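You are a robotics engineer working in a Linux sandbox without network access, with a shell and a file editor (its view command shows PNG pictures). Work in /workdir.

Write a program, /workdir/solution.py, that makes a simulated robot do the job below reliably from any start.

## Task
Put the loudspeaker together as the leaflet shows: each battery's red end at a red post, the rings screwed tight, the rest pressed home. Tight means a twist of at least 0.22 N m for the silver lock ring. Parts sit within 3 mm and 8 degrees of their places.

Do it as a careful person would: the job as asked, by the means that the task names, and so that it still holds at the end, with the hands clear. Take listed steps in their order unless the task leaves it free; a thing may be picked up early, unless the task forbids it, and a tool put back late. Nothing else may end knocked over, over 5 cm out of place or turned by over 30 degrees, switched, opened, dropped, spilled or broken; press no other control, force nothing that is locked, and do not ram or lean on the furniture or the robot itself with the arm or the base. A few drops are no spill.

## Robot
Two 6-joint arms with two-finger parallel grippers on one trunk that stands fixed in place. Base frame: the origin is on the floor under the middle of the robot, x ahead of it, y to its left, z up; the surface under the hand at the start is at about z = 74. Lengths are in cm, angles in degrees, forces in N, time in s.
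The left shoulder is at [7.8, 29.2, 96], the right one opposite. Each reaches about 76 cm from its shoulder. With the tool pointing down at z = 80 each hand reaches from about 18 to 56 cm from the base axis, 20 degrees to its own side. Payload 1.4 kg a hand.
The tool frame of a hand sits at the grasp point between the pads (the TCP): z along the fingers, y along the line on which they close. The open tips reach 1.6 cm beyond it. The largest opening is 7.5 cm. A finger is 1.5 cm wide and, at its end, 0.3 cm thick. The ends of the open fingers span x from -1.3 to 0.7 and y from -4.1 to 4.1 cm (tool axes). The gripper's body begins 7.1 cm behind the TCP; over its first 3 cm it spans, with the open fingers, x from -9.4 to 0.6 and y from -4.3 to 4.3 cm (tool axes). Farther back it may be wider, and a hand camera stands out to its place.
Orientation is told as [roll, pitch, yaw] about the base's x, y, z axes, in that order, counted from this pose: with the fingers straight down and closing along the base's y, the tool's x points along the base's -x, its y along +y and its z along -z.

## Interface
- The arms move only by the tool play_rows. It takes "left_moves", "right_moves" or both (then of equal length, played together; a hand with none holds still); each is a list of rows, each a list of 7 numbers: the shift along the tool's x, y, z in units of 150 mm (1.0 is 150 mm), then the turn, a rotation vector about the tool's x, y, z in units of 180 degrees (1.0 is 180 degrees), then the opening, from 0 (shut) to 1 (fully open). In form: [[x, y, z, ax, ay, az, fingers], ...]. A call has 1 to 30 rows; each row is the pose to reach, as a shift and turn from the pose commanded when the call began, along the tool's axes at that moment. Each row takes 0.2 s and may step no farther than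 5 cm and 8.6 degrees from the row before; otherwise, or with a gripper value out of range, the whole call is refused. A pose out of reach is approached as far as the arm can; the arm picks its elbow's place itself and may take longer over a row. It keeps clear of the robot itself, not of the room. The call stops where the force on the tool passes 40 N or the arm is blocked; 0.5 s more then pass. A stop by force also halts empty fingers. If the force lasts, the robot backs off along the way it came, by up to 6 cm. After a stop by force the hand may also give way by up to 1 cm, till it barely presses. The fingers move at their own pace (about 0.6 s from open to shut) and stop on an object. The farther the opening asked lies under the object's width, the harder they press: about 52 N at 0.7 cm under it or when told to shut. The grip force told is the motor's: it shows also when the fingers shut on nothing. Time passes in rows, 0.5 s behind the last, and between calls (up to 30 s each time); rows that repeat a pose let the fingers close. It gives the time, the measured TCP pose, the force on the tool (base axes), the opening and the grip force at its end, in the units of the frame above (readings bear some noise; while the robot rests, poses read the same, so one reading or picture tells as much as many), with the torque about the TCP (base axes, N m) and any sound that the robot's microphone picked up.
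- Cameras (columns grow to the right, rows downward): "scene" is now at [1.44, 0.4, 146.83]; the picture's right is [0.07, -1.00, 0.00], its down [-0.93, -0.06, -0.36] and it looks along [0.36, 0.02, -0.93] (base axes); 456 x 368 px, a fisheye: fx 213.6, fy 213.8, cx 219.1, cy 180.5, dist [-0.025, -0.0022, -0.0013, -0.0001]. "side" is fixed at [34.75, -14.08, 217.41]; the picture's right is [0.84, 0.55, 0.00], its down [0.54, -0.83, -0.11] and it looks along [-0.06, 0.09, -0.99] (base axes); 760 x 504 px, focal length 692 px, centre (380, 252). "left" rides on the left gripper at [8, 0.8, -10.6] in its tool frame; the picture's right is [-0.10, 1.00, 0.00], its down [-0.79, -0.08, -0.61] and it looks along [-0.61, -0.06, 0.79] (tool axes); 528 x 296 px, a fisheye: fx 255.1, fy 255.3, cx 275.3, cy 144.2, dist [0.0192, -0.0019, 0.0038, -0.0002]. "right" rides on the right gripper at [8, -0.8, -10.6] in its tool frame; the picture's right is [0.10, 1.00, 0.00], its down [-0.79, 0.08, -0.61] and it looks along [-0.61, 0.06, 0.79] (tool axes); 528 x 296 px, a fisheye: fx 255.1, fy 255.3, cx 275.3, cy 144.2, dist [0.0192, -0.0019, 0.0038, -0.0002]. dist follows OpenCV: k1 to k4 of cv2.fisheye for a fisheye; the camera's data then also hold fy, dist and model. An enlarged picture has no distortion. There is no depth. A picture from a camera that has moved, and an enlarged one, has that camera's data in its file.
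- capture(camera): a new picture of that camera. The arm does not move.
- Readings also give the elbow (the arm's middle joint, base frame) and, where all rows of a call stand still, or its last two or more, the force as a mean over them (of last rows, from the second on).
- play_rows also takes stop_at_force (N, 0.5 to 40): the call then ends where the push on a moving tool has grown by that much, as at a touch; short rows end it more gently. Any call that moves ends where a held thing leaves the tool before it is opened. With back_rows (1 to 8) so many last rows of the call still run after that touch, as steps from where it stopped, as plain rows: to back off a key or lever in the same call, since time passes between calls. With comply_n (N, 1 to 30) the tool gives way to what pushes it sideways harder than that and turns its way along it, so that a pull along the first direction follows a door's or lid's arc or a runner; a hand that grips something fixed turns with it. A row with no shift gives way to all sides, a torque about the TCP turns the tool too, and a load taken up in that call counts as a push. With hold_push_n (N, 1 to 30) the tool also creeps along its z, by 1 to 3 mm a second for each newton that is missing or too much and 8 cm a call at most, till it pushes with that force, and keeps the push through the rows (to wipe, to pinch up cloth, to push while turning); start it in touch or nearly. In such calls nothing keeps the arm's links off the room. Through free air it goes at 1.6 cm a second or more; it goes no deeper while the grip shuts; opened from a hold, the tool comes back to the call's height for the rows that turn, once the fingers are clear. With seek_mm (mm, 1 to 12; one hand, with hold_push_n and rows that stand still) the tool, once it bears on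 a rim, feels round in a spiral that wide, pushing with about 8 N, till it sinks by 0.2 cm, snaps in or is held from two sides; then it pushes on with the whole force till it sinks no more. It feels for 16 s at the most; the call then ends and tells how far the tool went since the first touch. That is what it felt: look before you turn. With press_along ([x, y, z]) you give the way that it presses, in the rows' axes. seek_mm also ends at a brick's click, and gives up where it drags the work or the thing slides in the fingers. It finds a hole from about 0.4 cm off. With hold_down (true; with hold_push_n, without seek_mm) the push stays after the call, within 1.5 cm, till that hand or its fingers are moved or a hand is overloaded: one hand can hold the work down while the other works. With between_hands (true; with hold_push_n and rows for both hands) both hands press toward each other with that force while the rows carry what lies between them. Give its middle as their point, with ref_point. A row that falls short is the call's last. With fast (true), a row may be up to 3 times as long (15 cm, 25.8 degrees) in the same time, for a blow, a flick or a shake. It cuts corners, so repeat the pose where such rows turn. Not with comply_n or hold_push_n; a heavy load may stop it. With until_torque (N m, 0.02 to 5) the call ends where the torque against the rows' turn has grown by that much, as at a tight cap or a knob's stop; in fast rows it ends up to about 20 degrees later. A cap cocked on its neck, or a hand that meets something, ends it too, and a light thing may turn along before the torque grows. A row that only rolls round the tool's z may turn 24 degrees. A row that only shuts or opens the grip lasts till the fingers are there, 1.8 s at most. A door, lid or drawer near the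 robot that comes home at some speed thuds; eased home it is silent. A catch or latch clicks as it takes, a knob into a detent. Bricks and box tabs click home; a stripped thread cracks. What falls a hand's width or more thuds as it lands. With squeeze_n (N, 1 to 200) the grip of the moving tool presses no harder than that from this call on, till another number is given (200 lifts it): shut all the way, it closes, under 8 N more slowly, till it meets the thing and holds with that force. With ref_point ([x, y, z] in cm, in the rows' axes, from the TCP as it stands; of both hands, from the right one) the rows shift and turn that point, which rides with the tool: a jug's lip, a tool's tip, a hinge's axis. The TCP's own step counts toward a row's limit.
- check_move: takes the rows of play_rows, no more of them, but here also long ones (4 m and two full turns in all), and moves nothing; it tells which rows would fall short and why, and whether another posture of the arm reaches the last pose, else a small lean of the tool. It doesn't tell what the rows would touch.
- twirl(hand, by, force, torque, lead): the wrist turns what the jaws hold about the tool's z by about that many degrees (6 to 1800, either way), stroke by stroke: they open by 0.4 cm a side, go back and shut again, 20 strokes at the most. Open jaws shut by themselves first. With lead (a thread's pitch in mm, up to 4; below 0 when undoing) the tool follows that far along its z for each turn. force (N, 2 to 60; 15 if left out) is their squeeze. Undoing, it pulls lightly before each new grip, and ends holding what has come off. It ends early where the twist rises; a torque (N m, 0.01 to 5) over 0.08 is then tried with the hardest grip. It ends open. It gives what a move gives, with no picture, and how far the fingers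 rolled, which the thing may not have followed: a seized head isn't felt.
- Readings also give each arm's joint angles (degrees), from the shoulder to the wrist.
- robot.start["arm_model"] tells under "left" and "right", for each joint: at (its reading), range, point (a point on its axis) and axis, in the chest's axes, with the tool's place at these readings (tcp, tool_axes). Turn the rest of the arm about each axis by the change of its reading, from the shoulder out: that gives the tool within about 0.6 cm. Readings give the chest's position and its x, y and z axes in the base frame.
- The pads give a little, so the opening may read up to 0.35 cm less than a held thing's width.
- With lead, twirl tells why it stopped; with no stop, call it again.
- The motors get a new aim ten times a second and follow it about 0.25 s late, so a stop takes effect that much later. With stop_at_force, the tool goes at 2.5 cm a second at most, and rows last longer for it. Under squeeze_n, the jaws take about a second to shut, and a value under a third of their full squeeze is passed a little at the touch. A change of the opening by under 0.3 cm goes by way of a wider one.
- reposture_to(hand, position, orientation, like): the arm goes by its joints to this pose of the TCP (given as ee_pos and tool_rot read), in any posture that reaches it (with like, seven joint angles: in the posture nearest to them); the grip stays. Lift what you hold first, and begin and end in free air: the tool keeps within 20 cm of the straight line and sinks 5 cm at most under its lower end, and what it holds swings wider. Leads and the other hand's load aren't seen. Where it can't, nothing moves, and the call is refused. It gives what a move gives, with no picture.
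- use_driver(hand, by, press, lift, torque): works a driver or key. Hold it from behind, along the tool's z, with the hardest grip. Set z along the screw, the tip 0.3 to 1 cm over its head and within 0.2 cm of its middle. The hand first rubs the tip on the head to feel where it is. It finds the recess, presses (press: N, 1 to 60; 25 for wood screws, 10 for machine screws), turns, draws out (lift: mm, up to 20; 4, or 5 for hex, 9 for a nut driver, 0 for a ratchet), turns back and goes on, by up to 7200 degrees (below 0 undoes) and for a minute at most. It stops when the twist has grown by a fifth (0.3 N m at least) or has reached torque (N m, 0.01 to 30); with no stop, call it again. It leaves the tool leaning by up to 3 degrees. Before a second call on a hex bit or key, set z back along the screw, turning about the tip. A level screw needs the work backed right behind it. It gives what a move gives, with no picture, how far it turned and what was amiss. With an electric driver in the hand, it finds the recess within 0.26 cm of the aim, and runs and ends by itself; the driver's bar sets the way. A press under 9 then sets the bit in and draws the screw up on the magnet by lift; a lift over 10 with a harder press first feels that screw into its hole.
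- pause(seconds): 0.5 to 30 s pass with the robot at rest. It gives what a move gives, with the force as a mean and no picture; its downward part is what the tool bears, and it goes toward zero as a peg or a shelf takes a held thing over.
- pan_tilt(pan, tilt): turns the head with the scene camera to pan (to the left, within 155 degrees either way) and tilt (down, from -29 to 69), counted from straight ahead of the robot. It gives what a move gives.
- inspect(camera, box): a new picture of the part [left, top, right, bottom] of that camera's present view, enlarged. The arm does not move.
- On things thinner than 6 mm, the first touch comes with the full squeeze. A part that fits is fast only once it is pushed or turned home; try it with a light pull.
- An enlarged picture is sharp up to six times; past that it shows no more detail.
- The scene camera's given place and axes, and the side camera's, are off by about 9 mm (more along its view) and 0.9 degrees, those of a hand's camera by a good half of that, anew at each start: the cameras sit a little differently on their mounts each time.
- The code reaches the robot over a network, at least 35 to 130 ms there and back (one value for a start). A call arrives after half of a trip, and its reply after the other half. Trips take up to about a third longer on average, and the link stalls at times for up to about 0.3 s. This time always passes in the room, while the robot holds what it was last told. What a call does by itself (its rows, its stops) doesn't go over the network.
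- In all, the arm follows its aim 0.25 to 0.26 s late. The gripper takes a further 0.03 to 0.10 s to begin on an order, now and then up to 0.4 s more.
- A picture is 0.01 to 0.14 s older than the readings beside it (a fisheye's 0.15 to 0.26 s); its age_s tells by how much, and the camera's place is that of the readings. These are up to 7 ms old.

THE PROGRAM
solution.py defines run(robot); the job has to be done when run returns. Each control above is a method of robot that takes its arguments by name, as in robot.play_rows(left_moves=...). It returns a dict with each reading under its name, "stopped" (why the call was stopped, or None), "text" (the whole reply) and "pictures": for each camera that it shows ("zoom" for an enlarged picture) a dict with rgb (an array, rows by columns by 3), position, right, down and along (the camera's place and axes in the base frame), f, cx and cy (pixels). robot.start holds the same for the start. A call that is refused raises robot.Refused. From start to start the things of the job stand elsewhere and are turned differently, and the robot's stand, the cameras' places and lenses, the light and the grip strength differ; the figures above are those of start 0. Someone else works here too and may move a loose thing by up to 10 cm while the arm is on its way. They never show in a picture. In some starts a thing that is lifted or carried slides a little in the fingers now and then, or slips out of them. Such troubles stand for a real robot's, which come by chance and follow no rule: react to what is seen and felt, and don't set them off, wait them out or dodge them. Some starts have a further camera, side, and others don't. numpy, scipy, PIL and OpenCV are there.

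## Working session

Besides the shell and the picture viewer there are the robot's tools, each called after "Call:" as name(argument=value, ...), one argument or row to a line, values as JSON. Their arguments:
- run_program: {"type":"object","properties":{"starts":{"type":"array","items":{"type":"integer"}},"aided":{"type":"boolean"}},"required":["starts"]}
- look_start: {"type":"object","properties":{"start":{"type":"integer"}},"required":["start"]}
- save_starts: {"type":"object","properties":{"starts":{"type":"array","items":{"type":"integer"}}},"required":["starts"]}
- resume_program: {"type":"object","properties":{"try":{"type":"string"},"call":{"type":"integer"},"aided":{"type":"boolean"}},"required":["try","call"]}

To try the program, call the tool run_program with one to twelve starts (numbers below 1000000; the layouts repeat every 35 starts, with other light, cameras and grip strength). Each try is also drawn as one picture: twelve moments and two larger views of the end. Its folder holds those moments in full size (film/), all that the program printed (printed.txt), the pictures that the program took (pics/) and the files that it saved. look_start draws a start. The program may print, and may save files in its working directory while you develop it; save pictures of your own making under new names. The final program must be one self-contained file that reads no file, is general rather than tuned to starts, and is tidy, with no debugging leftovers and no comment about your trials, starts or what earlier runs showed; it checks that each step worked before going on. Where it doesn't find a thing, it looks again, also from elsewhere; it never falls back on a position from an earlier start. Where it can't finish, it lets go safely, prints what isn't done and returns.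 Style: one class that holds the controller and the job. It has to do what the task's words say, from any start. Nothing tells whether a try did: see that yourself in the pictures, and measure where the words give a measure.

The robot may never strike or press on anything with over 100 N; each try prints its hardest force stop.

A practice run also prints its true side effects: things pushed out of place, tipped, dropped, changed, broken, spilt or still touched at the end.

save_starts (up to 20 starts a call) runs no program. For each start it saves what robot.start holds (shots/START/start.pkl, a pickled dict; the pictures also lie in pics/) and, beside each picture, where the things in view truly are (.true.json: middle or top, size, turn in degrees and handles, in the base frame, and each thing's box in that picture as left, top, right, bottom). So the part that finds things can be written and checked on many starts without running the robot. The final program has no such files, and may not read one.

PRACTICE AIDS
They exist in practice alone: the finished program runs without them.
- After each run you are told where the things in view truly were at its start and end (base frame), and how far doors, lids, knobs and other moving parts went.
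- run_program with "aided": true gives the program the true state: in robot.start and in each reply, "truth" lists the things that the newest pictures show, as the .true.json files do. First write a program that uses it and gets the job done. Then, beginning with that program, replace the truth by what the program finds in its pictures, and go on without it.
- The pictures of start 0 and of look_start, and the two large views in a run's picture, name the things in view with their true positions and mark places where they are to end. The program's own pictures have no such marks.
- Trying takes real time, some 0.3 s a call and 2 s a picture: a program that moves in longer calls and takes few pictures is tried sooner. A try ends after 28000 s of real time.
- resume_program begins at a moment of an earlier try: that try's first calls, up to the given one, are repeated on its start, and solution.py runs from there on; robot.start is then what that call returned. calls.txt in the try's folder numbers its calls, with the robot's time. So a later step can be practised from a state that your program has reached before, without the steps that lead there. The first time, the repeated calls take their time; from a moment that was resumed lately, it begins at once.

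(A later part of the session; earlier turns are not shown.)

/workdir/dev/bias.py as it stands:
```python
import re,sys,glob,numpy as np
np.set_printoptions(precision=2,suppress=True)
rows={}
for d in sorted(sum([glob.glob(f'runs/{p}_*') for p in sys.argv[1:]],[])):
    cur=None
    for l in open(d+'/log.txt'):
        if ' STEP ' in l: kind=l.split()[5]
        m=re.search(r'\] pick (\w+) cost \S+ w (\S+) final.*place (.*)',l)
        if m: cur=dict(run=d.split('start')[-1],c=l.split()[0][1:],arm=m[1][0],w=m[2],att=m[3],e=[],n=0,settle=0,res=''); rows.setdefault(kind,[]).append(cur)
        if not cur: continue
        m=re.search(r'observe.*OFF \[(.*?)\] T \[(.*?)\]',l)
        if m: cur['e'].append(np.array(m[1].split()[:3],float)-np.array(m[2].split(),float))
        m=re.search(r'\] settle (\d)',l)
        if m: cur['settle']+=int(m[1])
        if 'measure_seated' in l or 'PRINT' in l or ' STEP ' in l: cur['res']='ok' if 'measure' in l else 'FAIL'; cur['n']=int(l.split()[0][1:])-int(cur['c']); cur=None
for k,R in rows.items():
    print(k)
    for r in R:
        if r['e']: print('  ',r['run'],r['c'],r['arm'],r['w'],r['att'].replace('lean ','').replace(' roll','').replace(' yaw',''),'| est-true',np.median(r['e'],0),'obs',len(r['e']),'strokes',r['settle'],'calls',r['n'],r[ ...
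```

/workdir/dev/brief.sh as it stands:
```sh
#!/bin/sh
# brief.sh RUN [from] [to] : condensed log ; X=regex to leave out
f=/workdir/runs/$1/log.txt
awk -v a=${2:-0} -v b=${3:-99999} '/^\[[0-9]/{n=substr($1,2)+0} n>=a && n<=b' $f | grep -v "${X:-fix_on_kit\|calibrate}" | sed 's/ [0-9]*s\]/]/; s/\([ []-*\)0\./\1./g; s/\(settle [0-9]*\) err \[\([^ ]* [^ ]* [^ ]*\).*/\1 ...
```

```bash
cd /workdir && cat src/40_survey.py; grep -n "^def \|^[A-Z_, ]* = " src/10_geometry.py src/20_vision.py | cut -c1-170
```

```text
# ---------------------------------------------------------------- recognising parts

HUES = {TEAL: (185, 22, 0.22), BLUE: (227, 16, 0.1), PURPLE: (265, 18, 0.22), RED: (2, 12, 0.38),
        ORANGE: (25, 11, 0.3), YELLOW: (48, 11, 0.42)}
CLEAREST_FIRST = 'baffle', 'battery', 'bumper', 'board', 'grille', 'woofer', 'ring', 'knob', 'tweeter', 'tube'
FLAT_KINDS = 'ring', 'grille'
PLATFORM = box_corners((5, 16.9), (-44, 44), (80, 85.4))
STEP = 0.25
PLAN_GRID = np.stack(np.meshgrid(np.arange(12, 88, STEP), np.arange(-62, 62, STEP), [MAT + 0.4], indexing='ij'), -1)[:, :, 0]


def balance(view, case):
    """The gains that give the mat round the case its usual colour in a view."""
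    spots = [(x, y, 0) for x in range(-14, 7) for y in range(-20, 21) if abs(x) > 4 or abs(y) > 13]
    pixels = project(view, apply(case, spots))[None]
    colours = sample(view.image, pixels)[sample(view.usable, pixels, 0) > 0.99]
    level = np.median(colours / colours.sum(1, keepdims=True), 0) * np.percentile(colours.sum(1), 70)
    return (PALETTE[GROUND] / level).astype(np.float32)


def colour_maps(image, with_glare=True):
    """For each colour of the palette, where a balanced picture shows it."""
    hue, saturation, value = cv2.split(cv2.cvtColor(image, cv2.COLOR_RGB2HSV))
    maps = np.zeros((len(PALETTE),) + hue.shape, np.float32)
    for colour, (middle, half, least) in HUES.items():
        maps[colour] = (np.abs(wrap(hue - middle)) < half) & (saturation > least)
    glare = ((value - 225) / 25).clip(0, 0.7) * (saturation < 0.3)
    plain = 1 - maps.max(0) * (value > 50) * (saturation > 0.33)
    maps = np.maximum(maps, glare * with_glare)
    maps[DARK] = ((140 - value) / 40).clip(0, 1) * plain - (1 - plain) * (value > 110)
    maps[LIGHT], maps[METAL] = plain * (value / 80).clip(0, 1), plain
    return maps


def slide_colours(patch, maps, shape, pose, margin):
    """The share of a model's picture that has the right colour, for every shift of it."""
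    half = shape.radius * patch.f / length(apply(pose, shape.middle) - patch.pose[:3, 3])
    steps = np.linspace(-half, half, 26)
    pixels = np.stack(np.meshgrid(steps, steps), -1).reshape(-1, 2) + project(patch, apply(pose, shape.middle))
    into = inverse(pose)
    colours = cast(shape, apply(into, patch.pose[:3, 3]), sight_lines(patch, pixels) @ into[:3, :3].T)
    pixels, colours = pixels[colours != AIR], colours[colours != AIR]
    weights = np.where(colours == METAL, 0.3, 1) / np.sqrt(np.bincount(colours)[colours])
    return slide(maps, colours, pixels, weights / weights.sum(), margin)


def resting_poses(kind, step=None):
    """The ways in which a part can lie on a flat top, with its middle at the origin."""
    spec, shape = PARTS[kind], shape_of(kind)
    lies = [turn(X, tilt) for tilt in spec.rests] + [turn(Y, 90)] * (len(spec.spins) == 2)
    return [turn(Z, bearing) @ lie @ shift(-shape.middle) for lie in lies
            for bearing in range(0, 360 if abs(lie[2, 2]) < 0.99 else 360 // len(spec.spins),
                                 step or min(15, int(45 / shape.radius)))]


def nearest_rest(kind, pose):
    """The resting pose that is turned least from a pose."""
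    return min(resting_poses(kind, 5), key=lambda rest: deviation(kind, rest, pose)[2])


def tilted(kind, pose, axis, degrees):
    return motion_about(apply(pose, shape_of(kind).middle), np.r_[0, 0, 0, unit(axis) * np.radians(degrees)]) @ pose


def leanings(kind, pose, degrees):
    return [tilted(kind, pose, turn(Z, bearing)[:3, 0], degrees) for bearing in range(0, 360, 90)]


def turned_over(kind, pose):
    return tilted(kind, pose, pose[:3, 0], 180)


def evidence(fit):
    """The length of edge that speaks for a fit, less that which speaks against it."""
    return (fit.merit - 0.4) * fit.length


def grounded(kind, pose, heights, direction=-Z):
    """The pose moved along a direction as far as the part can go without sinking into a height map."""
    poses = np.array([shift(direction * distance) @ pose for distance in np.arange(7, -9, -0.04)])
    points = shape_of(kind).points
    return poses[(gaps(heights, poses, points[::len(points) // 600 + 1]) > -0.02).argmax()]


def unevenness(kind, pose, heights):
    return np.ptp(heights[cells_of(apply(pose, shape_of(kind).specks))])


def part_edges(kind, pose, others, backdrop=GROUND):
    """The edge source of a part at about this pose among other things."""
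    shape, middle = shape_of(kind), apply(pose, shape_of(kind).middle)
    screens = [(shape_of(t.kind), inverse(pose) @ t.pose) for t in others
               if length(middle_of(t) - middle) < shape_of(t.kind).radius + shape.radius + 1]
    return edge_source([(shape, np.eye(4))], screens, backdrop)


def judged(view, kind, fit):
    """A fit with the share of the right colours added to its merit."""
    shape = shape_of(kind)
    patch = look_at(view, apply(fit.pose, shape.middle), shape.radius + 0.3, shape.radius / 30)
    maps = np.where(patch.usable > 0.99, colour_maps(patch.image), 0.5)
    fit.colour = float(slide_colours(patch, maps, shape, fit.pose, 0)[0, 0])
    fit.merit += 0.5 * (fit.colour - 1) - 0.3 * max(0.0, 0.6 - fit.share)
    return fit


def likely_poses(view, kind, poses, doubt, others, count):
    """The few unlike poses that match a picture best, each swung about the camera by up to `doubt` cm."""
    shape, eye = shape_of(kind), view.pose[:3, 3]
    step = 0.06 + shape.radius / 80
    patch = look_at(view, apply(poses[0], shape.middle), shape.radius + doubt + 1, step)
    edges, margin = edge_maps(patch), int(doubt / step)
    colours = np.where(patch.usable > 0.99, colour_maps(patch.image), np.float32(0.3))
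    found = []
    for pose in poses:
        scores = slide_edges(patch, edges, moved_edges(part_edges(kind, pose, others), pose, eye), margin)
        scores += 0.3 * slide_colours(patch, colours, shape, pose, margin)
        row, column = np.unravel_index(scores.argmax(), scores.shape)
        line = sight_lines(patch, patch.centre + [column - margin, row - margin])
        found.append((scores.max(), shift(eye) @ swing(patch.pose[:3, 2], line) @ shift(-eye) @ pose))
    kept = []
    for _, pose in sorted(found, key=lambda item: -item[0]):
        new_rest = all(abs(pose[2, 2] - other[2, 2]) > 0.2 for other in kept)
        if new_rest or (len(kept) < count and all(apart(pose, other)[1] > 25 for other in kept)):
            kept.append(pose)
    return kept


def oddness(kind, pose):
    """What it counts against a pose that the part is not in its usual attitude."""
    degrees = abs(angle(pose[:3, 2], Z) - PARTS[kind].rests[0])
    return 0.05 * round(degrees / 100 + 0.1) + 0.15 * (kind in FLAT_KINDS and 40 < degrees < 140)


def recognise(view, kind, point, doubt, heights, others):
    """The best fit of a part that rests somewhere near a point."""
    shape, sight = shape_of(kind), unit(point - view.pose[:3, 3])

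    def refined(pose, tilt, enough=0.0):
        pose, spread = grounded(kind, pose, heights, sight), covariance(0.4, (tilt, tilt, 8))
        fit = best_fit(view, part_edges(kind, pose, others), [pose], spread, 0.25, shape.middle, pose, enough)
        fit.pose, fit.tilt = grounded(kind, fit.pose, heights, sight), tilt
        fit.merit -= oddness(kind, fit.pose)
        return judged(view, kind, fit)

    poses = [shift(point) @ pose for pose in resting_poses(kind)]
    fits = [refined(pose, 1.5) for pose in likely_poses(view, kind, poses, doubt, others, 3)]
    for fit in sorted(fits, key=lambda fit: -fit.merit)[:2]:
        if fit.merit > 0.25 and unevenness(kind, fit.pose, widened(heights, 0.4)) > 0.3:
            leaning = likely_poses(view, kind, leanings(kind, fit.pose, min(20, 70 / shape.radius)), 0.6, others, 2)
            fits += [refined(pose, 10) for pose in [fit.pose, *leaning]]
    fits += [refined(fit.pose, fit.tilt, 0.85) for fit in sorted(fits, key=lambda fit: -fit.merit)[:2] if fit.merit > 0.45]
    return max(fits, key=lambda fit: fit.merit)


def inset(view, point):
    """How far a point lies inside a picture, in pixels."""
    pixel = project(view, point)
    return np.minimum(pixel, np.array(view.usable.shape[::-1]) - pixel).min(-1)


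def plan_view(views):
    """The bench as seen from straight above, and where it is in view."""
    image, best = np.zeros(PLAN_GRID.shape, np.float32), np.zeros(PLAN_GRID.shape[:2])
    for view in views:
        pixels = project(view, PLAN_GRID)
        merit = inset(view, PLAN_GRID) * (sample(view.usable, pixels, 0) > 0.99)
        image[merit > best] = sample(cv2.GaussianBlur(view.image, (0, 0), 0.8), pixels)[merit > best]
        best = np.maximum(best, merit)
    return image, best > 0


def peaks(values, radius, count):
    """The points of the plan view at which values form the clearest spots of about this radius."""
    sigma = 0.6 * radius / STEP
    xx, yy, xy = (ndimage.gaussian_filter(values.astype(np.float32), sigma, order) for order in ((2, 0), (0, 2), (1, 1)))
    spots = -(xx + yy) / 2 - 0.9 * np.hypot((xx - yy) / 2, xy)
    tops = np.argwhere((spots == ndimage.maximum_filter(spots, int(3 * sigma))) & (spots > 0.03 * spots.max()))
    return [PLAN_GRID[tuple(top)] for top in tops[np.argsort(-spots[tuple(tops.T)])][:count]]


def likely_places(views, kind, allowed):
    """Where the part's colours show, or for a colourless part, where there are curved edges."""
    image, seen = plan_view(views)
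    marks = PARTS[kind].marks
    if marks:
        values = sum(colour_maps(image, False)[mark].clip(0) * (0.3 if mark == DARK else 1) for mark in marks)
        values = ndimage.median_filter(values, min(9, int(0.55 * shape_of(kind).radius / STEP)))
    else:
        values = np.sqrt(cv2.cornerMinEigenVal(contrast_scale(image).mean(2), 5).clip(0))
        seen = ndimage.binary_erosion(seen, iterations=4)
    return peaks(values * seen * allowed, 0.7 * shape_of(kind).radius, 10)


def leaflet_foot(views, case):
    """The frame, x pointing away, of the dark line on which the leaflet leans behind the case."""
    grey = contrast_scale(plan_view(views)[0]).mean(2)
    ridge = np.minimum(np.roll(grey, 3, 0), np.roll(grey, -3, 0)) - grey
    yaws = np.arange(-15, 15.1, 0.5)
    lines = [case @ shift(x, 0, 0) @ turn(Z, yaw) for x in np.arange(10, 26, STEP) for yaw in yaws]

    def darkness(lines, spots):
        points = np.array([apply(line, np.outer(spots, Y)) for line in lines])
        return sample(ridge, ((points - PLAN_GRID[0, 0]) / STEP)[..., 1::-1])

    strength = np.percentile(darkness(lines, np.arange(-12, 12.1)), 35, axis=1)
    near = (strength >= 0.6 * strength.max()).argmax()
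    line = lines[near + strength[near:near + 3 * len(yaws)].argmax()]
    lines = [line @ shift(0, y, 0) for y in range(-14, 15)]
    return lines[darkness(lines, np.arange(-LEAFLET, LEAFLET)).clip(0, strength.max()).mean(1).argmax()]


def ground_map(case, leaflet):
    """Heights of the table and of what is fixed round the jig: mat, part stands, trays and leaflet."""
    cells = np.stack(np.meshgrid(*map(np.arange, MAP_SIZE), indexing='ij'), -1)
    points = np.dstack([(cells + 0.5) * CELL + MAP_CORNER, np.zeros(MAP_SIZE)])
    x, y, _ = np.moveaxis(apply(inverse(case), points), -1, 0)
    ground = np.full(MAP_SIZE, TABLE, np.float32)
    for (near, far), (inner, outer), top in FIXTURES:
        ground[(x > near) & (x < far) & (np.abs(y) >= inner) & (np.abs(y) < outer)] = MAT + top
    behind, aside, _ = np.moveaxis(apply(inverse(leaflet), points), -1, 0)
    return np.maximum(ground, (TABLE + (3 * behind + 1).clip(0, 30)) * (np.abs(aside) < LEAFLET + 1.5)).astype(np.float32)
src/10_geometry.py:14:X, Y, Z = np.eye(3)
src/10_geometry.py:19:def turn(axis, degrees):
src/10_geometry.py:24:def twist(six):
src/10_geometry.py:32:def untwist(pose):
src/10_geometry.py:36:def shift(*vector):
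src/10_geometry.py:42:def inverse(pose):
src/10_geometry.py:49:def apply(pose, points):
src/10_geometry.py:53:def placed(pose, point):
src/10_geometry.py:58:def unit(vectors):
src/10_geometry.py:63:def length(vector):
src/10_geometry.py:67:def angle(a, b):
src/10_geometry.py:71:def swing(a, b):
src/10_geometry.py:79:def heading(vector):
src/10_geometry.py:83:def wrap(degrees):
src/10_geometry.py:87:def apart(a, b):
src/10_geometry.py:93:def between(a, b, share):
src/10_geometry.py:97:def thinned(points, gap):
src/10_geometry.py:103:def motion_about(point, six):
src/10_geometry.py:108:def motion_between(pivot, before, after):
src/10_geometry.py:113:def covariance(shifts, turns):
src/10_geometry.py:119:VOXEL = 0.05
src/10_geometry.py:120:AIR, DARK, LIGHT, TEAL, BLUE, PURPLE, RED, ORANGE, YELLOW, METAL, GROUND = range(11)
src/10_geometry.py:121:PALETTE = np.array([(np.nan,) * 3, (55, 55, 55), (190, 190, 185), (25, 110, 110), (110, 130, 195), (100, 55, 150),
src/10_geometry.py:125:def lathe(colour, profile, at=(0, 0), core=(0, 0)):
src/10_geometry.py:131:def paint(solid):
src/10_geometry.py:136:def rod(colour, radius, low, high, at=(0, 0), bevel=0.0, core=(0, 0)):
src/10_geometry.py:141:def block(colour, size, low, high, at=(0, 0), corner=0.02, bevel=0.0):
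src/10_geometry.py:145:def outline(solid):
src/10_geometry.py:169:def build_shape(solids, spacing=0.12, frame=np.eye(4)):
src/10_geometry.py:208:def colours_at(shape, points):
src/10_geometry.py:214:def cast(shape, origins, directions):
src/10_geometry.py:230:def contrast_scale(rgb):
src/10_geometry.py:237:def colours_behind(bodies, points, eye, backdrop):
src/10_geometry.py:248:def visible_edges(bodies, eye, screens=(), backdrop=GROUND):
src/20_vision.py:5:JOG = np.array([0.25, 0.25, 0.25, 0.03, 0.03, 0.03])
src/20_vision.py:8:def edge_source(bodies, screens=(), backdrop=GROUND):
src/20_vision.py:19:def make_view(rgb, f, centre, pose):
src/20_vision.py:25:def view_of(picture):
src/20_vision.py:31:def seen_from(view, pose):
src/20_vision.py:36:def zoom_box(lens, direction, half_angle, least):
src/20_vision.py:45:def project(view, points):
src/20_vision.py:50:def sight_lines(view, pixels):
src/20_vision.py:55:def sample(image, pixels, outside=None):
src/20_vision.py:62:def contrast_image(view, blur):
src/20_vision.py:70:def project_edges(view, edges):
src/20_vision.py:79:def nearest_edges(image, pixels, normals, changes, reach):
src/20_vision.py:97:def fit_pose(view, edges_at, pose, spread, reach=0.15, pivot=(0, 0, 0), prior=None):
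src/20_vision.py:136:def best_fit(view, edges_at, starts, spread, reach, pivot, prior, enough=0.8):
src/20_vision.py:146:def look_at(view, point, radius, step):
src/20_vision.py:159:def edge_maps(patch):
src/20_vision.py:175:def slide(maps, layers, pixels, weights, margin):
src/20_vision.py:183:def slide_edges(patch, maps, edges, margin):
src/20_vision.py:194:def moved_edges(edges_at, pose, eye):
src/20_vision.py:199:def search_pose(view, edges_at, poses, pivot, radius, doubt, step):
```

```bash
cd /workdir && grep -h "turn_ring\|crack" runs/017_start0/log.txt | tail -22 | cut -c1-120; grep -h renew_command runs/017_*/log.txt | wc -l;  grep -h renew_command runs/017_*/log.txt | cut -c1-120 | head -12; python3 dev/bias.py 017 | head -30
```

```text
[415 797s] turn_ring squeeze 13.0 twist 0.24 T [0. 7.1 -0.05] tilt 0 yaw -64.0
[420 806s] turn_ring squeeze 15.6 twist 0.27 T [0. 7.1 -0.05] tilt 0 yaw -64.0
[425 816s] turn_ring squeeze 18.7 twist 0.29 T [0. 7.1 -0.05] tilt 0 yaw -64.0
[430 826s] turn_ring squeeze 22.0 twist 0.40 T [0. 7.1 -0.05] tilt 0 yaw -66.0
[435 835s] turn_ring squeeze 22.0 twist 0.33 T [0. 7.1 -0.05] tilt 0 yaw -66.0
[440 844s] turn_ring squeeze 22.0 twist 0.47 T [0. 7.1 -0.05] tilt 0 yaw -66.0
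[445 854s] turn_ring squeeze 22.0 twist 0.44 T [0. 7.1 -0.05] tilt 0 yaw -66.0
[490 945s] turn_ring squeeze 13.0 twist 0.13 T [0. -7.1 0.25] tilt 0 yaw 1.0
[495 960s] turn_ring squeeze 13.0 twist 0.04 T [0. -7.1 0.25] tilt 0 yaw -136.0
[500 976s] turn_ring squeeze 13.0 twist 0.04 T [0. -7.1 0.15] tilt 0 yaw 88.0
[505 991s] turn_ring squeeze 13.0 twist 0.08 T [0. -7.1 0.05] tilt 0 yaw -49.0
[510 1006s] turn_ring squeeze 13.0 twist 0.04 T [0. -7.1 0.05] tilt 0 yaw 174.0
[515 1021s] turn_ring squeeze 13.0 twist 0.19 T [0. -7.1 -0.05] tilt 0 yaw 123.0
[520 1034s] turn_ring squeeze 13.0 twist 0.21 T [0. -7.1 -0.05] tilt 0 yaw 123.0
[525 1043s] turn_ring squeeze 15.6 twist 0.23 T [0. -7.1 -0.05] tilt 0 yaw 123.0
[530 1053s] turn_ring squeeze 18.7 twist 0.30 T [0. -7.1 -0.05] tilt 0 yaw 122.0
[535 1062s] turn_ring squeeze 22.0 twist 0.38 T [0. -7.1 -0.05] tilt 0 yaw 121.0
[540 1072s] turn_ring squeeze 22.0 twist 0.42 T [0. -7.1 -0.05] tilt 0 yaw 121.0
[550 1089s] turn_ring squeeze 18.0 twist 0.40 T [0. -7.1 -0.05] tilt 0 yaw 121.0
[555 1098s] turn_ring squeeze 24.0 twist 0.40 T [0. -7.1 -0.05] tilt 0 yaw 121.0
[560 1106s] turn_ring squeeze 32.0 twist 0.50 T [0. -7.1 -0.05] tilt 0 yaw 118.0
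[565 1115s] turn_ring squeeze 42.0 twist 0.63 T [0. -7.1 -0.05] tilt 0 yaw 114.0
97
[91 177s] renew_command left after 13 moved [-0.07 -0.03 -0.31 0.3 -0.03 0.]
[102 206s] renew_command right after inf moved [0.26 -0.77 -0.61 0.48 -0.03 -0.1]
[150 319s] renew_command left after 29 moved [-0.06 -0.28 0.92 0.02 0.01 -0.]
[461 891s] renew_command right after 18 moved [-0.02 -0.08 -0.44 0.25 -0.01 0.01]
[542 1075s] renew_command right after 59 moved [-0.08 -0.01 -0.44 0.17 -0.03 0.11]
[570 1123s] renew_command right after 24 moved [0.04 -0.03 -0.53 0.33 -0.02 -0.]
[641 1243s] renew_command right after 32 moved [-0.02 -0.06 -0.9 0.37 -0.01 0.01]
[128 296s] renew_command left after 22 moved [-0.06 -0.05 0.32 0.05 0.11 0.21]
[257 518s] renew_command left after 23 moved [0.03 0.11 -0.86 0.35 0.01 -0.11]
[386 741s] renew_command right after 17 moved [-0.05 -0.02 -0.3 0.31 0.09 -0.]
[518 1034s] renew_command left after inf moved [0.04 -0.07 -1.85 2.04 -0.59 -1.2]
[597 1236s] renew_command left after 72 moved [0.06 -0.11 -0.32 0.28 -0.01 0.1]
battery
   0 39 l 1.8 -18 -0 -90 | est-true [0.01 0.07 0.11] obs 5 strokes 18 calls 34 ok
   0 123 l 1.8 -11 20 -90 | est-true [0.05 0.04 0.01] obs 4 strokes 12 calls 26 ok
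   1 94 l 1.8 18 10 -90 | est-true [-0.02  0.14  0.14] obs 8 strokes 11 calls 33 ok
   1 156 r 1.8 0 10 -90 | est-true [-0.01  0.01  0.04] obs 3 strokes 3 calls 17 ok
   11 63 l 1.8 18 10 -90 | est-true [-0.02 -0.09 -0.03] obs 6 strokes 13 calls 35 ok
   11 126 r 1.8 -0 -20 90 | est-true [ 0.03  0.02 -0.07] obs 5 strokes 16 calls 29 ok
   12 43 l 1.8 -18 0 90 | est-true [ 0.04 -0.04  0.04] obs 4 strokes 9 calls 22 ok
   12 141 l 1.8 18 -0 -90 | est-true [0.01 0.11 0.12] obs 20 strokes 55 calls 111 ok
   13 82 l 1.8 0 20 -90 | est-true [-0.03  0.03  0.03] obs 3 strokes 3 calls 16 ok
   13 127 l 1.8 17 20 -90 | est-true [0.01 0.16 0.12] obs 5 strokes 18 calls 32 ok
   14 38 l 1.8 24 10 -91 | est-true [ 0.01 -0.11  0.01] obs 5 strokes 8 calls 29 ok
   14 112 r 1.8 12 -10 89 | est-true [ 0.06  0.01 -0.04] obs 5 strokes 5 calls 18 ok
   16 128 l 1.8 42 -0 -90 | est-true [-0.    0.22  0.11] obs 6 strokes 12 calls 34 ok
   16 214 r 1.8 -0 0 90 | est-true [ 0.01 -0.26  0.21] obs 21 strokes 42 calls 103 ok
   3 66 l 1.8 34 20 -91 | est-true [-0.03  0.17  0.08] obs 4 strokes 7 calls 21 ok
   3 122 r 1.8 0 20 -91 | est-true [-0.01  0.06  0.01] obs 5 strokes 13 calls 26 ok
   5 37 l 1.8 -6 10 -89 | est-true [ 0.03 -0.01  0.04] obs 3 strokes 6 calls 18 ok
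   5 137 l 1.8 24 10 -89 | est-true [-0.02  0.26  0.19] obs 8 strokes 7 calls 34 ok
   7 40 r 1.8 6 -10 90 | est-true [-0.05 -0.24  0.21] obs 20 strokes 56 calls 114 FAIL
   7 187 r 1.8 18 0 90 | est-true [-0.06 -0.03 -0.04] obs 4 strokes 3 calls 16 ok
   7 235 r 1.8 -6 0 90 | est-true [-0.07 -0.01  0.02] obs 9 strokes 24 calls 49 ok
   8 69 l 1.8 -0 -10 90 | est-true [-0.02 -0.09  0.16] obs 14 strokes 39 calls 80 ok
   8 181 l 1.8 17 20 -90 | est-true [-0.01 -0.05  0.01] obs 4 strokes 9 calls 23 ok
   9 69 l 1.8 6 -0 -90 | est-true [0.02 0.19 0.19] obs 13 strokes 30 calls 82 ok
   9 181 r 1.8 12 -10 90 | est-true [ 0.02 -0.2   0.18] obs 7 strokes 18 calls 41 ok
board
   0 181 l 0.59 -0 0 15 | est-true [-0.02  0.11  0.  ] obs 11 strokes 41 calls 76 ok
   1 199 l 0.59 27 0 -15 | est-true [0.02 0.09 0.03] obs 13 strokes 44 calls 93 ok
   11 179 r 0.59 27 0 15 | est-true [ 0.04 -0.05  0.04] obs 5 strokes 14 calls 32 ok
```

```bash
cd /workdir && W=190 dev/brief.sh 017_start7 795 1000 | grep -v search_bench | head -60
```

```text
[795] settle 0 -.1 .05 -.16
[799] turn_ring squeeze 18.7 twist .45 T [. -7. -.05] tilt 0 yaw 180.0
[802] measure_seated #199 sup .65 m .65/10 ring [.08 -.09 .35] snapped True T [. .1 -.05] tilt 0 yaw 180.0
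[802] ===== STEP 8 grille real 3185 cpu 292
[802] choose right cost 15.7 w 4.7 final from [-22.6 23.5 1.2] tilt 20 pick lean -18 roll 15 yaw -14 place lean -6 roll 0 yaw -70 cpu 1
[806] fix_on_thing #200 sup .56 m .55/23 grille change [-.26 .35 .81 .92 -1.3 1.32] tilt 18 T [-.06 -.17 -.33] tilt 20 yaw -120.0
[808] fix_on_thing #201 sup .36 m .34/8 X
[808] pick X
[808] PRINT Setback: the grille is not where it was.
[816] survey grille [array([-22.9, -20.3, 1.2]), array([-22.7, 23.6, 1.])] cpu 19
[816] choose right cost 16.4 w 4.7 final from [-22.9 -20.3 1.2] tilt 20 pick lean -23 roll -9 yaw 11 place lean -6 roll 0 yaw -70 cpu 1
[818] fix_on_thing #202 sup .73 m .70/30 grille change [-.42 -.25 1.1 -1.81 -15.81 -.7] tilt 7 T [.31 .09 -.11] tilt 19 yaw 135.0
[820] fix_on_thing #203 sup .19 m .19/2 X
[820] pick X
[820] PRINT Setback: the grille is not where it was.
[828] survey grille [array([-22.7, 23.5, 1.1]), array([-22.9, -20.3, 1.2])] cpu 17
[828] choose right cost 16.2 w 4.7 final from [-22.7 23.5 1.1] tilt 18 pick lean -20 roll 11 yaw -23 place lean -6 roll 0 yaw -70 cpu 1
[829] renew_command right after 13 moved [-.31 -.06 -.22 -.07 .09 .]
[831] fix_on_thing #204 sup .46 m .45/23 grille change [-.29 .5 .62 4.17 -4.15 .68] tilt 12 T [-. -.21 -.37] tilt 20 yaw -120.0
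[833] fix_on_thing #205 sup .42 m .40/8 X
[833] pick X
[833] PRINT Setback: the grille is not where it was.
[841] survey grille [array([-22.9, -20.3, 1.1])] cpu 14
[841] choose right cost 19.4 w 4.7 final from [-22.9 -20.3 1.1] tilt 17 pick lean -15 roll -14 yaw -10 place lean -6 roll 0 yaw -70 cpu 0
[843] fix_on_thing #206 sup .67 m .65/30 grille change [-.11 -.23 .62 6.44 -17.15 6.55] tilt 23 T [.42 .05 -.52] tilt 19 yaw 135.0
[843] pick None
[843] choose right cost 21.2 w 3.2 STOPOVER ROUGH from [-23. -20.7 .6] tilt 23 pick lean -4 roll -1 yaw -1 place False cpu 4
[845] fix_on_thing #207 sup .16 m .16/6 X
[845] pick X
[845] PRINT Setback: the grille is not where it was.
[855] survey grille [array([30.6, -29.5, -.6]), array([50.2, 37.1, -12.4])] cpu 81
[855] choose X
[855] PRINT Setback: the grille cannot be gripped as it lies.
[867] survey grille [array([55.5, -45.5, -8.7]), array([52.2, -41.6, -9.6])] cpu 87
[867] choose X
[867] PRINT Setback: the grille cannot be gripped as it lies.
[878] renew_command left after 13 moved [-.05 . .16 -.34 .03 -.01]
[880] survey grille [array([52. , -42.9, -7.5])] cpu 73
[880] choose X
[880] PRINT Setback: the grille cannot be gripped as it lies.
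[892] survey grille [array([41.6, -33.5, -5.1])] cpu 68
[892] choose X
[892] PRINT Setback: the grille cannot be gripped as it lies.
[904] survey grille [array([-3.4, -50.6, 1.3])] cpu 71
[904] choose right cost 33.9 w 4.7 STOPOVER from [-3.4 -50.6 1.3] tilt 30 pick lean 31 roll -11 yaw 3 place lean 34 roll -0 yaw 80 cpu 23
[905] renew_command left after 13 moved [-.13 .17 -.52 -.1 .09 .1]
[908] fix_on_thing #208 sup .43 m .41/13 X
[908] pick X
[908] PRINT Setback: the grille is not where it was.
[925] survey grille [array([53.3, -39.1, -.6])] cpu 91
[925] choose X
[925] PRINT Setback: the grille cannot be gripped as it lies.
[945] survey grille [array([16.3, 28.5, .1])] cpu 100
[945] choose left cost 16.9 w 4.7 final from [16.3 28.5 .1] tilt 19 pick lean 7 roll -0 yaw -90 place lean -12 roll 0 yaw -0 cpu 0
[947]  !! left hand out of reach, approached as far as the arm can: row 18 (row 18: joint 4 at its end (1 is at the shoulder); short by 1.5 cm and 1.0 degrees)
[947] pick X
[947] PRINT Setback: the arm was stopped.
[950]  !! left hand out of reach, approached as far as the arm can: row 2 (row 2: joint 4 at its end (1 is at the shoulder); short by 1.0 cm and .0 degrees)
[950] PRINT While clearing the left hand: the arm was stopped.
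[953]  !! left hand out of reach, approached as far as the arm can: row 1 (row 1: joint 4 at its end (1 is at the shoulder); short by 1.2 cm and .0 degrees)
```

```bash
cd /workdir && ls runs/017_start7 | grep -v "^f[0-9]" ; ls runs/017_start7/film; ls runs/017_start7/pics | tail -3; cat dev/inhand.py dev/off.py tile.py
```

```text
calls.txt
film
film.png
joints.txt
log.txt
pics
printed.txt
solution.py
state0.pkl
state1.pkl
state2.pkl
state3.pkl
state4.pkl
state5.pkl
state6.pkl
state7.pkl
state8.pkl
00_0s.png
01_77s.png
02_146s.png
03_204s.png
04_338s.png
05_533s.png
06_822s.png
07_1078s.png
08_1337s.png
09_1567s.png
10_2004s.png
11_2459s.png
997_zoom.png
999_zoom.json
999_zoom.png
exec(open('dev/off.py').read())
import zlib
def state(run,i):
    return pickle.loads(zlib.decompress(open(f'runs/{run}/state{i}.pkl','rb').read()))[2]
def shots(run,word,kind):
    calls=[int(l.split()[0]) for l in open(f'runs/{run}/calls.txt') if 'inspect' in l]; files=sorted(glob.glob(f'runs/{run}/pics/*_zoom.json'),key=lambda f:int(f.split('/')[-1].split('_')[0]))
    F=dict(zip(calls,files)); st=state(run,1); hand=None
    for l in open(f'runs/{run}/log.txt'):
        if '] choose ' in l: hand=l.split()[3]
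        if word in l and f' {kind} ' in l and int(l.split()[0][1:]) in F:
            f=F[int(l.split()[0][1:])]; p=json.load(open(f)); p['rgb']=cv2.imread(f[:-4]+'png')[...,::-1]
            arm=st['arms'][hand=='right']; v=seen_from(view_of(p),arm.mount); v.image*=arm.gains
            w=float(l.split(' w ')[1].split()[0]); mask_convex(v,gripper_pieces(w),3); yield v,l
def compare(kind,models,guesses,runs):
    S=[build_shape(m,.1) for m in models]; ims=[]
    for run in runs:
        for v,l in shots(run,'fix_in_hand',kind):
            E=edge_source([(S[0],np.eye(4))],backdrop=AIR); m=S[0].middle
            st=search_pose(v,E,guesses,m,S[0].radius,2.0,.06)[:4]
            f0=max((best_fit(v,E,[p],covariance(1,10),.2,m,p) for p in st),key=lambda f:f.support); out=f'{run[4:]} {apply(f0.pose,m)}'
            sight=unit(apply(f0.pose,m)-v.pose[:3,3])
            for s in S:
                E=edge_source([(s,np.eye(4))],backdrop=AIR); f=best_fit(v,E,[f0.pose],covariance(1,10),.15,m,f0.pose,.99)
                d=apply(f.pose,m)-apply(f0.pose,m); out+=f' | {f.support:.2f} far {d@sight:.2f} side {length(d-sight*(d@sight)):.2f}'
            print(out); ims.append(draw(v,[(E,f.pose)],1))
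    return ims
import pickle,json,time,sys,glob
for f in sorted(glob.glob('/workdir/src/[1-8]*.py')):
    pass
exec(compile(''.join(open(f).read() for f in sorted(glob.glob('/workdir/src/*.py'))),'solution.py','exec'))
np.set_printoptions(precision=2,suppress=True,linewidth=170)
sys.path.insert(0,'/workdir')
from tile import tile
def from_truth(t,K):
    kind=t['name'].split()[-1]; s=shape_of(kind); c=np.array(t['centre'])
    if kind=='battery': R=turn(Z,t['yaw'])@turn(Y,90)
    elif kind in('board','baffle'): R=turn(Z,t['yaw']+90)
    else:
        R=turn(Z,t['yaw']+90*(kind=='bumper')); d=c-K; out=np.array([np.sign(d[0]+7),0,0]) if abs(d[0]+7)-14.5>abs(d[1])-30 else np.array([0,np.sign(d[1]),0])
        R=R@turn(X,t['tilt']) if kind=='bumper' and t['tilt']>60 else turn(np.cross(Z,out),t['tilt'])@R
    return new_thing(kind,shift(c)@R@shift(-s.middle),covariance(.3,3))
def attitude(T): return f'lean {np.degrees(np.arcsin(-T[2, 0])):.0f} roll {np.degrees(np.arcsin(T[2, 1])):.0f} yaw {wrap(heading(T[:3, 1]) - 90):.0f}'
def truths(s):
    th={}
    for f in glob.glob(f'/workdir/shots/{s}/pics/*.true.json'):
        for t in json.load(open(f))['things']: th[(t['name'],tuple(t['centre']))]=t
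    return list(th.values())
def offline(s):
    job=Assembler(Record(start=pickle.load(open(f'/workdir/shots/{s}/start.pkl','rb')))); T=truths(s)
    b=[t['centre'] for t in T if 'board' in t['name']][0]; K=np.array((b[0]+17.8,b[1],MAT)); job.things=[from_truth(t,K) for t in T]
    job.case=new_thing('case',shift(K)); job.things.append(job.case); job.ground=ground_map(shift(K),shift(K+[15,0,0]))
    job.steps=[(kind,shift(K)@seat) for kind,spec in PARTS.items() for seat in spec.seats]
    for t in job.things[:-1]: t.pose=grounded(t.kind,t.pose,job.resting_heights())
    return job
def draw(view,items,s=1.5,gamma=.7,text=''):
    im=cv2.resize((255*(view.image[...,::-1].clip(0,255)/255)**gamma).astype(np.uint8),None,fx=s,fy=s,interpolation=cv2.INTER_CUBIC)
    for k,(edges_at,pose) in enumerate(items):
        e=moved_edges(edges_at,pose,view.pose[:3,3]); keep,px,n,w=project_edges(view,e)
        for u in (px+.5)*s-.5: cv2.circle(im,(int(u[0]*16),int(u[1]*16)),8,[(0,0,255),(0,255,0),(255,0,255),(0,255,255)][k%4],-1,cv2.LINE_AA,4)
    cv2.putText(im,text,(3,14),0,.5,(0,255,255))
    return im
import sys,cv2,numpy as np
def tile(files,out,cols=2,w=None):
    ims=[cv2.imread(f) if isinstance(f,str) else f for f in files]
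    if w: ims=[cv2.resize(i,(w,int(i.shape[0]*w/i.shape[1])),interpolation=cv2.INTER_AREA if i.shape[1]>w else cv2.INTER_CUBIC) for i in ims]
    H=max(i.shape[0] for i in ims);W=max(i.shape[1] for i in ims)
    rows=(len(ims)+cols-1)//cols
    o=np.zeros((rows*H,cols*W,3),np.uint8)
    for k,i in enumerate(ims):
        o[k//cols*H:k//cols*H+i.shape[0],k%cols*W:k%cols*W+i.shape[1]]=i
        if isinstance(files[k],str): cv2.putText(o,files[k].split('/')[-1][:-4],(k%cols*W+3,k//cols*H+12),0,0.4,(0,255,255),1)
    cv2.imwrite(out,o)
if __name__=='__main__':
    tile(sys.argv[4:],sys.argv[1],int(sys.argv[2]),int(sys.argv[3]) or None)
```

```bash
cd /workdir && R=runs/017_start7 && python3 tile.py v.png 4 380 $R/f200.jpg $R/f201.jpg $R/f202.jpg $R/f203.jpg $R/f204.jpg $R/f205.jpg $R/f206.jpg $R/f207.jpg && W=190 dev/brief.sh 017_start12 640 800 | grep -v "search_bench\|settle\|bear\|observe" | head -40
```

```text
[651] measure_seated #175 sup .55 m .54/10 ring [.01 .28 .68] snapped False T [-. .1 .35] tilt 0 yaw 37.0
[651] screw_plan left 4.4 n 18 lean 18 roll 0 yaw 32 .. lean 18 roll 0 yaw -104
[651] screw_plan right 3.3 n 18 lean 12 roll 0 yaw 120 .. lean 12 roll 0 yaw -16
[662] turn_ring squeeze 13.0 twist .04 T [. -7. .25] tilt 0 yaw -98.0
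[667] turn_ring squeeze 13.0 twist .10 T [. -7. .25] tilt 0 yaw 127.0
[672] turn_ring squeeze 13.0 twist .08 T [. -7. .15] tilt 0 yaw -8.0
[677] turn_ring squeeze 13.0 twist .08 T [.1 -7. .05] tilt 0 yaw -144.0
[682] turn_ring squeeze 13.0 twist .08 T [.1 -7. .05] tilt 0 yaw 81.0
[687] turn_ring squeeze 13.0 twist .24 T [.1 -7. -.05] tilt 0 yaw 27.0
[692] turn_ring squeeze 13.0 twist .20 T [.1 -7. -.05] tilt 0 yaw 27.0
[697] turn_ring squeeze 13.0 twist .30 T [.1 -7. -.05] tilt 0 yaw 27.0
[702] turn_ring squeeze 13.0 twist .22 T [.1 -7. -.05] tilt 0 yaw 26.0
[707] turn_ring squeeze 15.6 twist .20 T [.1 -7. -.05] tilt 0 yaw 26.0
[712] turn_ring squeeze 15.6 twist .24 T [.1 -7. -.05] tilt 0 yaw 26.0
[718] turn_ring squeeze 18.7 twist .27 T [. -7. -.05] tilt 0 yaw 26.0
[723] turn_ring squeeze 22.0 twist .29 T [. -7. -.05] tilt 0 yaw 25.0
[728] turn_ring squeeze 22.0 twist .29 T [. -7. -.05] tilt 0 yaw 25.0
[733] turn_ring squeeze 22.0 twist .31 T [. -7. -.05] tilt 0 yaw 24.0
[738] turn_ring squeeze 22.0 twist .27 T [. -7. -.05] tilt 0 yaw 24.0
[739] PRINT Setback: the ring does not get tight.
[745] press_plan left 2.1 lean 20 roll 0 yaw -70
[745] press_plan right 2.0 lean 15 roll 0 yaw -30
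[748] measure_seated #179 sup .56 m .55/10 ring [.1 -.24 .15] snapped False T [-. .1 -.05] tilt 0 yaw 24.0
[748] screw_plan left 4.4 n 18 lean 18 roll 0 yaw 32 .. lean 18 roll 0 yaw -104
[748] screw_plan right 3.3 n 18 lean 12 roll 0 yaw 120 .. lean 12 roll 0 yaw -16
[759] turn_ring squeeze 13.0 twist .15 T [. -7. -.05] tilt 0 yaw 24.0
[764] turn_ring squeeze 13.0 twist .14 T [. -7. -.05] tilt 0 yaw 24.0
[769] turn_ring squeeze 13.0 twist .18 T [. -7. -.05] tilt 0 yaw 24.0
[772]  !! stopped in row 20 (right hand): the held thing left the tool; the commanded pose is now the measured one
[772] turn_ring X
[772] PRINT Setback: the arm was stopped.
[776] renew_command right after inf moved [.14 -.05 -.62 .5 .02 -1.8]
[777] press_plan left 2.1 lean 20 roll 0 yaw -70
[777] press_plan right 2.0 lean 15 roll 0 yaw -30
[780] measure_seated #183 sup .55 m .54/10 ring [.12 -.29 .58] snapped False T [.1 .1 -.05] tilt 0 yaw 24.0
[780] screw_plan left 4.4 n 18 lean 18 roll 0 yaw 32 .. lean 18 roll 0 yaw -104
[780] screw_plan right 3.3 n 18 lean 12 roll 0 yaw 120 .. lean 12 roll 0 yaw -16
[790] turn_ring squeeze 13.0 twist .18 T [. -7.1 -.05] tilt 0 yaw 23.0
[795] turn_ring squeeze 13.0 twist .20 T [. -7.1 -.05] tilt 0 yaw 23.0
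[800] turn_ring squeeze 13.0 twist .17 T [. -7. -.05] tilt 0 yaw 22.0
```

View /workdir/v.png

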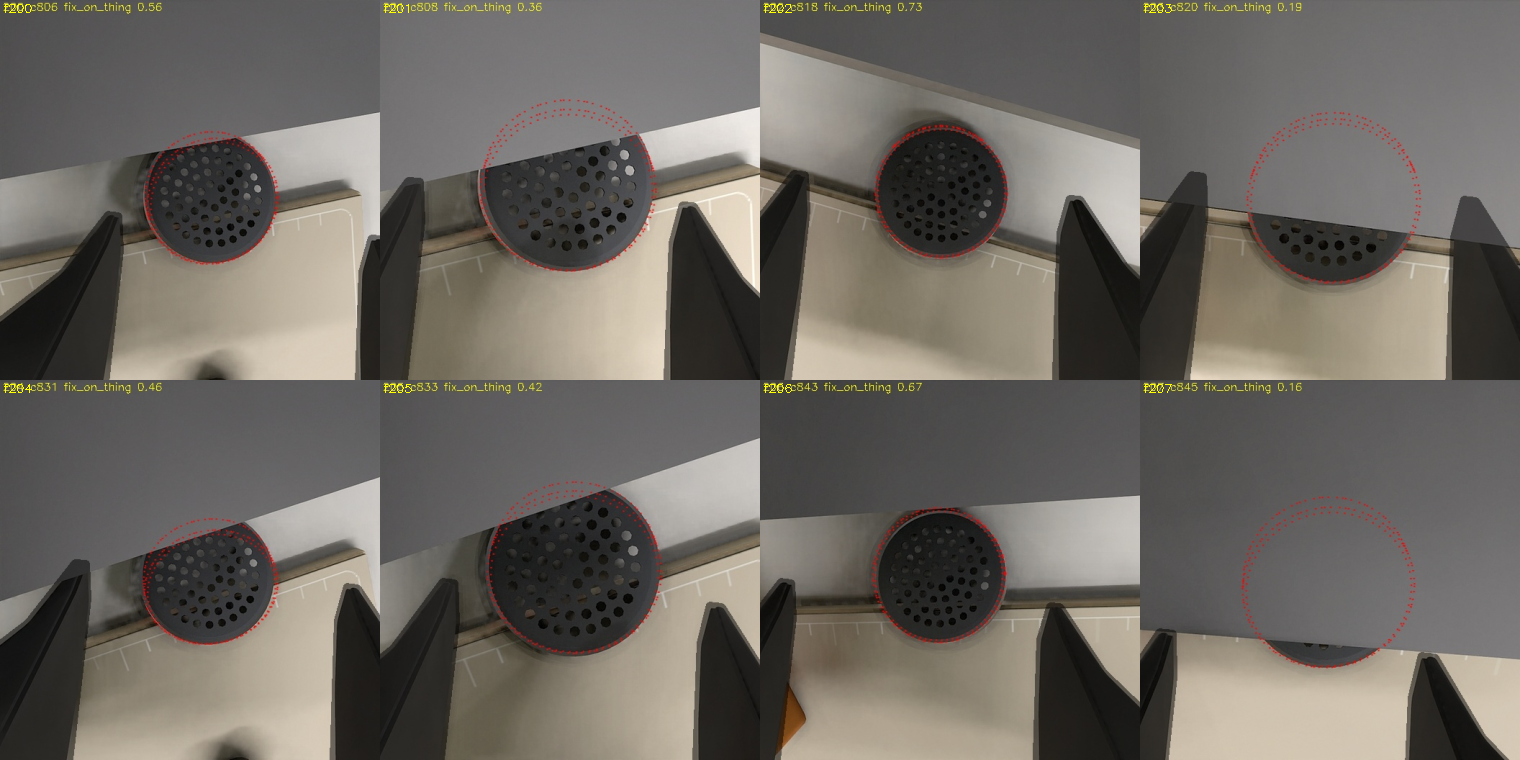

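```bash
cd /workdir
echo 12; W=170 dev/brief.sh 017_start12 830 1004 | grep  "choose\|PRINT\|!!\|fix_on_thing\|STEP" | head -16; echo 14;  W=170 dev/brief.sh 017_start14 745 850 | grep -v "settle\|renew\|search_bench" | head -24
```

```text
12
[855] ===== STEP 8 grille real 3997 cpu 648
[855] choose left cost 19.6 w 4.7 final from [-22.3 26.4 .8] tilt 21 pick lean -3 roll -4 yaw 61 place lean -24 roll 0 yaw -100 cpu 1
[860] fix_on_thing #192 sup .64 m .63/29 grille change [-.06 .46 .15 15.09 13.62 2.02] tilt 20 T [.26 .02 -.46] tilt 21 yaw -164.0
[862] fix_on_thing #193 sup .58 m .57/8 grille change [.19 .19 .09 -.19 -.01 .15] tilt 20 T [.28 -. -.45] tilt 21 yaw -164.0
[883]  !! heard: snap
[888] ===== STEP 9 grille real 4079 cpu 655
[888] choose right cost 20.6 w 4.7 final from [-22.5 -23.7 .5] tilt 22 pick lean -3 roll 6 yaw -52 place lean -24 roll 0 yaw 140 cpu 0
[892] fix_on_thing #203 sup .54 m .53/30 grille change [.15 -.46 .15 -5.16 6.72 5.07] tilt 17 T [.31 .08 -.12] tilt 20 yaw -131.0
[894] fix_on_thing #204 sup .55 m .53/8 grille change [.3 -.11 -.09 -.65 -.28 -.24] tilt 17 T [.33 .07 -.14] tilt 20 yaw -131.0
[897] PRINT Setback: the grip on the grille missed.
[905] choose X
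[905] PRINT Setback: the grille cannot be gripped as it lies.
[911] choose right cost 20.2 w 4.7 final from [11.2 -8.6 -.3] tilt 7 pick lean 35 roll -1 yaw 19 place lean 42 roll 0 yaw -0 cpu 0
[914] fix_on_thing #205 sup .45 m .36/19 X
[914] PRINT Setback: the grille is not where it was.
[925] choose left cost 25.1 w 4.7 final from [-3.4 44.7 .7] tilt 23 pick lean 31 roll 3 yaw -2 place lean 54 roll 0 yaw -0 cpu 22
14
[745]  !! heard: snap
[745] bear 0N h .14 off [.14 -.13] F [-9. -4. -1.]
[750] measure_seated #217 sup .61 m .58/10 grille [.14 .13 3.9] snapped True T [.1 -. .07] tilt 0 yaw 77.0
[750] ===== STEP 10 tweeter real 3168 cpu 401
[750] choose right cost 11.3 w 2.3 final from [6.8 -7.8 .9] tilt 2 pick lean 28 roll 1 yaw 9 place lean 30 roll 0 yaw 69 cpu 2
[753] fix_on_thing #218 sup .52 m .50/19 X
[753] pick X
[753] PRINT Setback: the tweeter is not where it was.
[761] survey tweeter [array([-11.7, 34.4, -.2]), array([5. , 6.3, 1.1])] cpu 19
[761] choose left cost 23.7 w 2.3 final from [-11.7 34.4 -.2] tilt 0 pick lean 36 roll 0 yaw -80 place lean 36 roll 0 yaw -81 cpu 4
[763] fix_on_thing #219 sup .81 m .80/12 tweeter change [.13 .03 .11 .38 .13 -.19] tilt 0 T [-.03 -.09 .05] tilt 0 yaw -56.0
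[765] fix_on_thing #220 sup .83 m .82/2 tweeter change [-.19 .13 .08 -.15 -.24 .15] tilt 0 T [-.04 -.09 .05] tilt 0 yaw -56.0
[772] fix_in_hand #221 sup .82 m .82/1 tweeter w 2.11 change [-.13 -.02 .02 .41 -.15 -.64]
[772] pick left cost 23.6 w 2.3 final from [-11.7 34.4 -.2] tilt 0 pick lean 36 roll 0 yaw -20 place lean 36 roll 0 yaw -81
[776] observe #223 sup .65 m .64/1 OFF [-.18 .31 2.28 .6 -.03 .2] T [-.1 .45 2.35] tilt 1 yaw -117.0
[781] observe #225 sup .63 m .62/1 OFF [.3 -.21 2.02 -.79 -1.04 .06] T [.2 -.05 1.85] tilt 1 yaw -117.0
[788] observe #227 sup .55 m .55/1 OFF [.09 -.09 1.71 -.84 -1.26 -.18] T [. .05 1.55] tilt 1 yaw -117.0
[793] observe #229 sup .67 m .66/1 OFF [.02 .04 1.45 -.8 -1.63 -.04] T [.1 .15 1.45] tilt 2 yaw -117.0
[795] bear 0N h .77 off [-.01 -.24] F [-13. 6. .]
[796] bear 0N h .80 off [.1 -.15] F [-11. 5. .]
[797] bear 2N h .37 off [.03 -.18] F [. -. 5.]
[800] fix_in_hand #230 sup .34 m .28/5 X
[800] observe #231 sup .37 m .37/1 X
[800] PRINT Setback: the tweeter does not sit in the fingers as it should.
```

```bash
cd /workdir && echo 3; W=170 dev/brief.sh 017_start3 672 790 | grep -v "renew\|search_bench" | head -24; echo 16; W=170 dev/brief.sh 017_start16 30 110 | grep "choose\|PRINT\|!!\|pick" | head -9;  W=170 dev/brief.sh 017_start16 965 1060 | grep "choose\|PRINT\|!!\|pick" | head -12
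```

```text
3
[672] observe #178 sup .74 m .74/1 OFF [.05 .1 .6 .26 -.08 .08] T [.1 -.05 .65] tilt 0 yaw -82.0
[676] measure_seated #180 sup .84 m .81/4 tweeter [.05 .63 .29] snapped False T [.1 -.05 .65] tilt 0 yaw -82.0
[676] press_plan left 6.8 lean 55 roll 0 yaw 10
[676] press_plan right 3.9 lean 50 roll 0 yaw 30
[682] settle 2 -.03 -.09 -.21
[684] bear 0N h .82 off [.18 .17] F [4. 2. 2.]
[685] bear 2N h .76 off [.13 .12] F [1. . 4.]
[686] bear 4N h .66 off [.17 .19] F [-2. -1. 7.]
[687] bear 4N h .64 off [.19 .17] F [-5. -3. 7.]
[688]  !! stopped in row 3 (right hand): the arm was blocked (hand on something outside); the commanded pose is now the measured one
[688] bear X
[688] PRINT Setback: the arm was stopped.
[693] press_plan left 6.8 lean 55 roll 0 yaw -60
[693] press_plan right 5.8 lean 50 roll 0 yaw 50
[696] measure_seated #183 sup .52 m .49/10 tweeter [.05 .49 3.54] snapped False T [.2 .05 .45] tilt 7 yaw -82.0
[696] press_plan left 6.8 lean 55 roll 0 yaw 10
[696] press_plan right 3.9 lean 50 roll 0 yaw 30
[699] settle 0 -.01 -.07 -.2
[701] bear 0N h .74 off [.28 .08] F [6. 2. 2.]
[702] bear 2N h .62 off [.29 .12] F [2. -. 4.]
[703] bear 2N h .60 off [.3 .12] F [-2. -1. 5.]
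[704] bear 4N h .59 off [.25 .09] F [1. . 6.]
[705]  !! stopped in row 3 (right hand): the arm was blocked (hand on something outside); the commanded pose is now the measured one
[705] bear X
16
[40] pick right cost 14.7 w 5.8 STOPOVER from [10.2 2.8 -.4] tilt 89 pick lean 31 roll -0 yaw 20 place False
[56] choose right cost 14.2 w 1.8 final from [-24.1 16.1 .4] tilt 84 pick lean 30 roll 9 yaw 151 place lean 36 roll 0 yaw 90 cpu 3
[63]  !! right hand out of reach, approached as far as the arm can: row 2 (row 2: the arm would meet the robot's body; short by 1.1 cm and 1.0 degrees)
[63] pick X
[63] PRINT Setback: the arm was stopped.
[72] choose right cost 16.0 w 1.8 final from [-24.1 16.1 .5] tilt 85 pick lean 30 roll 7 yaw 152 place lean 36 roll 0 yaw 90 cpu 3
[79]  !! right hand out of reach, approached as far as the arm can: row 3 (row 3: the arm would meet the robot's body; short by .4 cm and .0 degrees)
[79] pick X
[79] PRINT Setback: the arm was stopped.
[968] choose left cost 10.4 w 2.3 final from [-25.2 -.9 -.1] tilt 0 pick lean 30 roll 0 yaw -150 place lean 30 roll 0 yaw -80 cpu 1
[977]  !! left hand out of reach, approached as far as the arm can: row 3 (row 3: the arm would meet the robot's body; short by .6 cm and .0 degrees)
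[977] pick X
[977] PRINT Setback: the arm was stopped.
[987] choose left cost 10.6 w 2.3 final from [-25.2 -.9 -.2] tilt 0 pick lean 30 roll 0 yaw -140 place lean 30 roll 0 yaw -80 cpu 1
[993]  !! left hand out of reach, approached as far as the arm can: row 3 (row 3: the arm would meet the robot's body; short by .7 cm and .0 degrees)
[993] pick X
[993] PRINT Setback: the arm was stopped.
[1003] choose left cost 11.7 w 2.3 final from [-25.1 -.9 -.2] tilt 0 pick lean 30 roll 0 yaw -140 place lean 30 roll 0 yaw -80 cpu 1
[1010]  !! left hand out of reach, approached as far as the arm can: row 3 (row 3: the arm would meet the robot's body; short by .8 cm and 1.0 degrees)
[1010] pick X
[1010] PRINT Setback: the arm was stopped.
```

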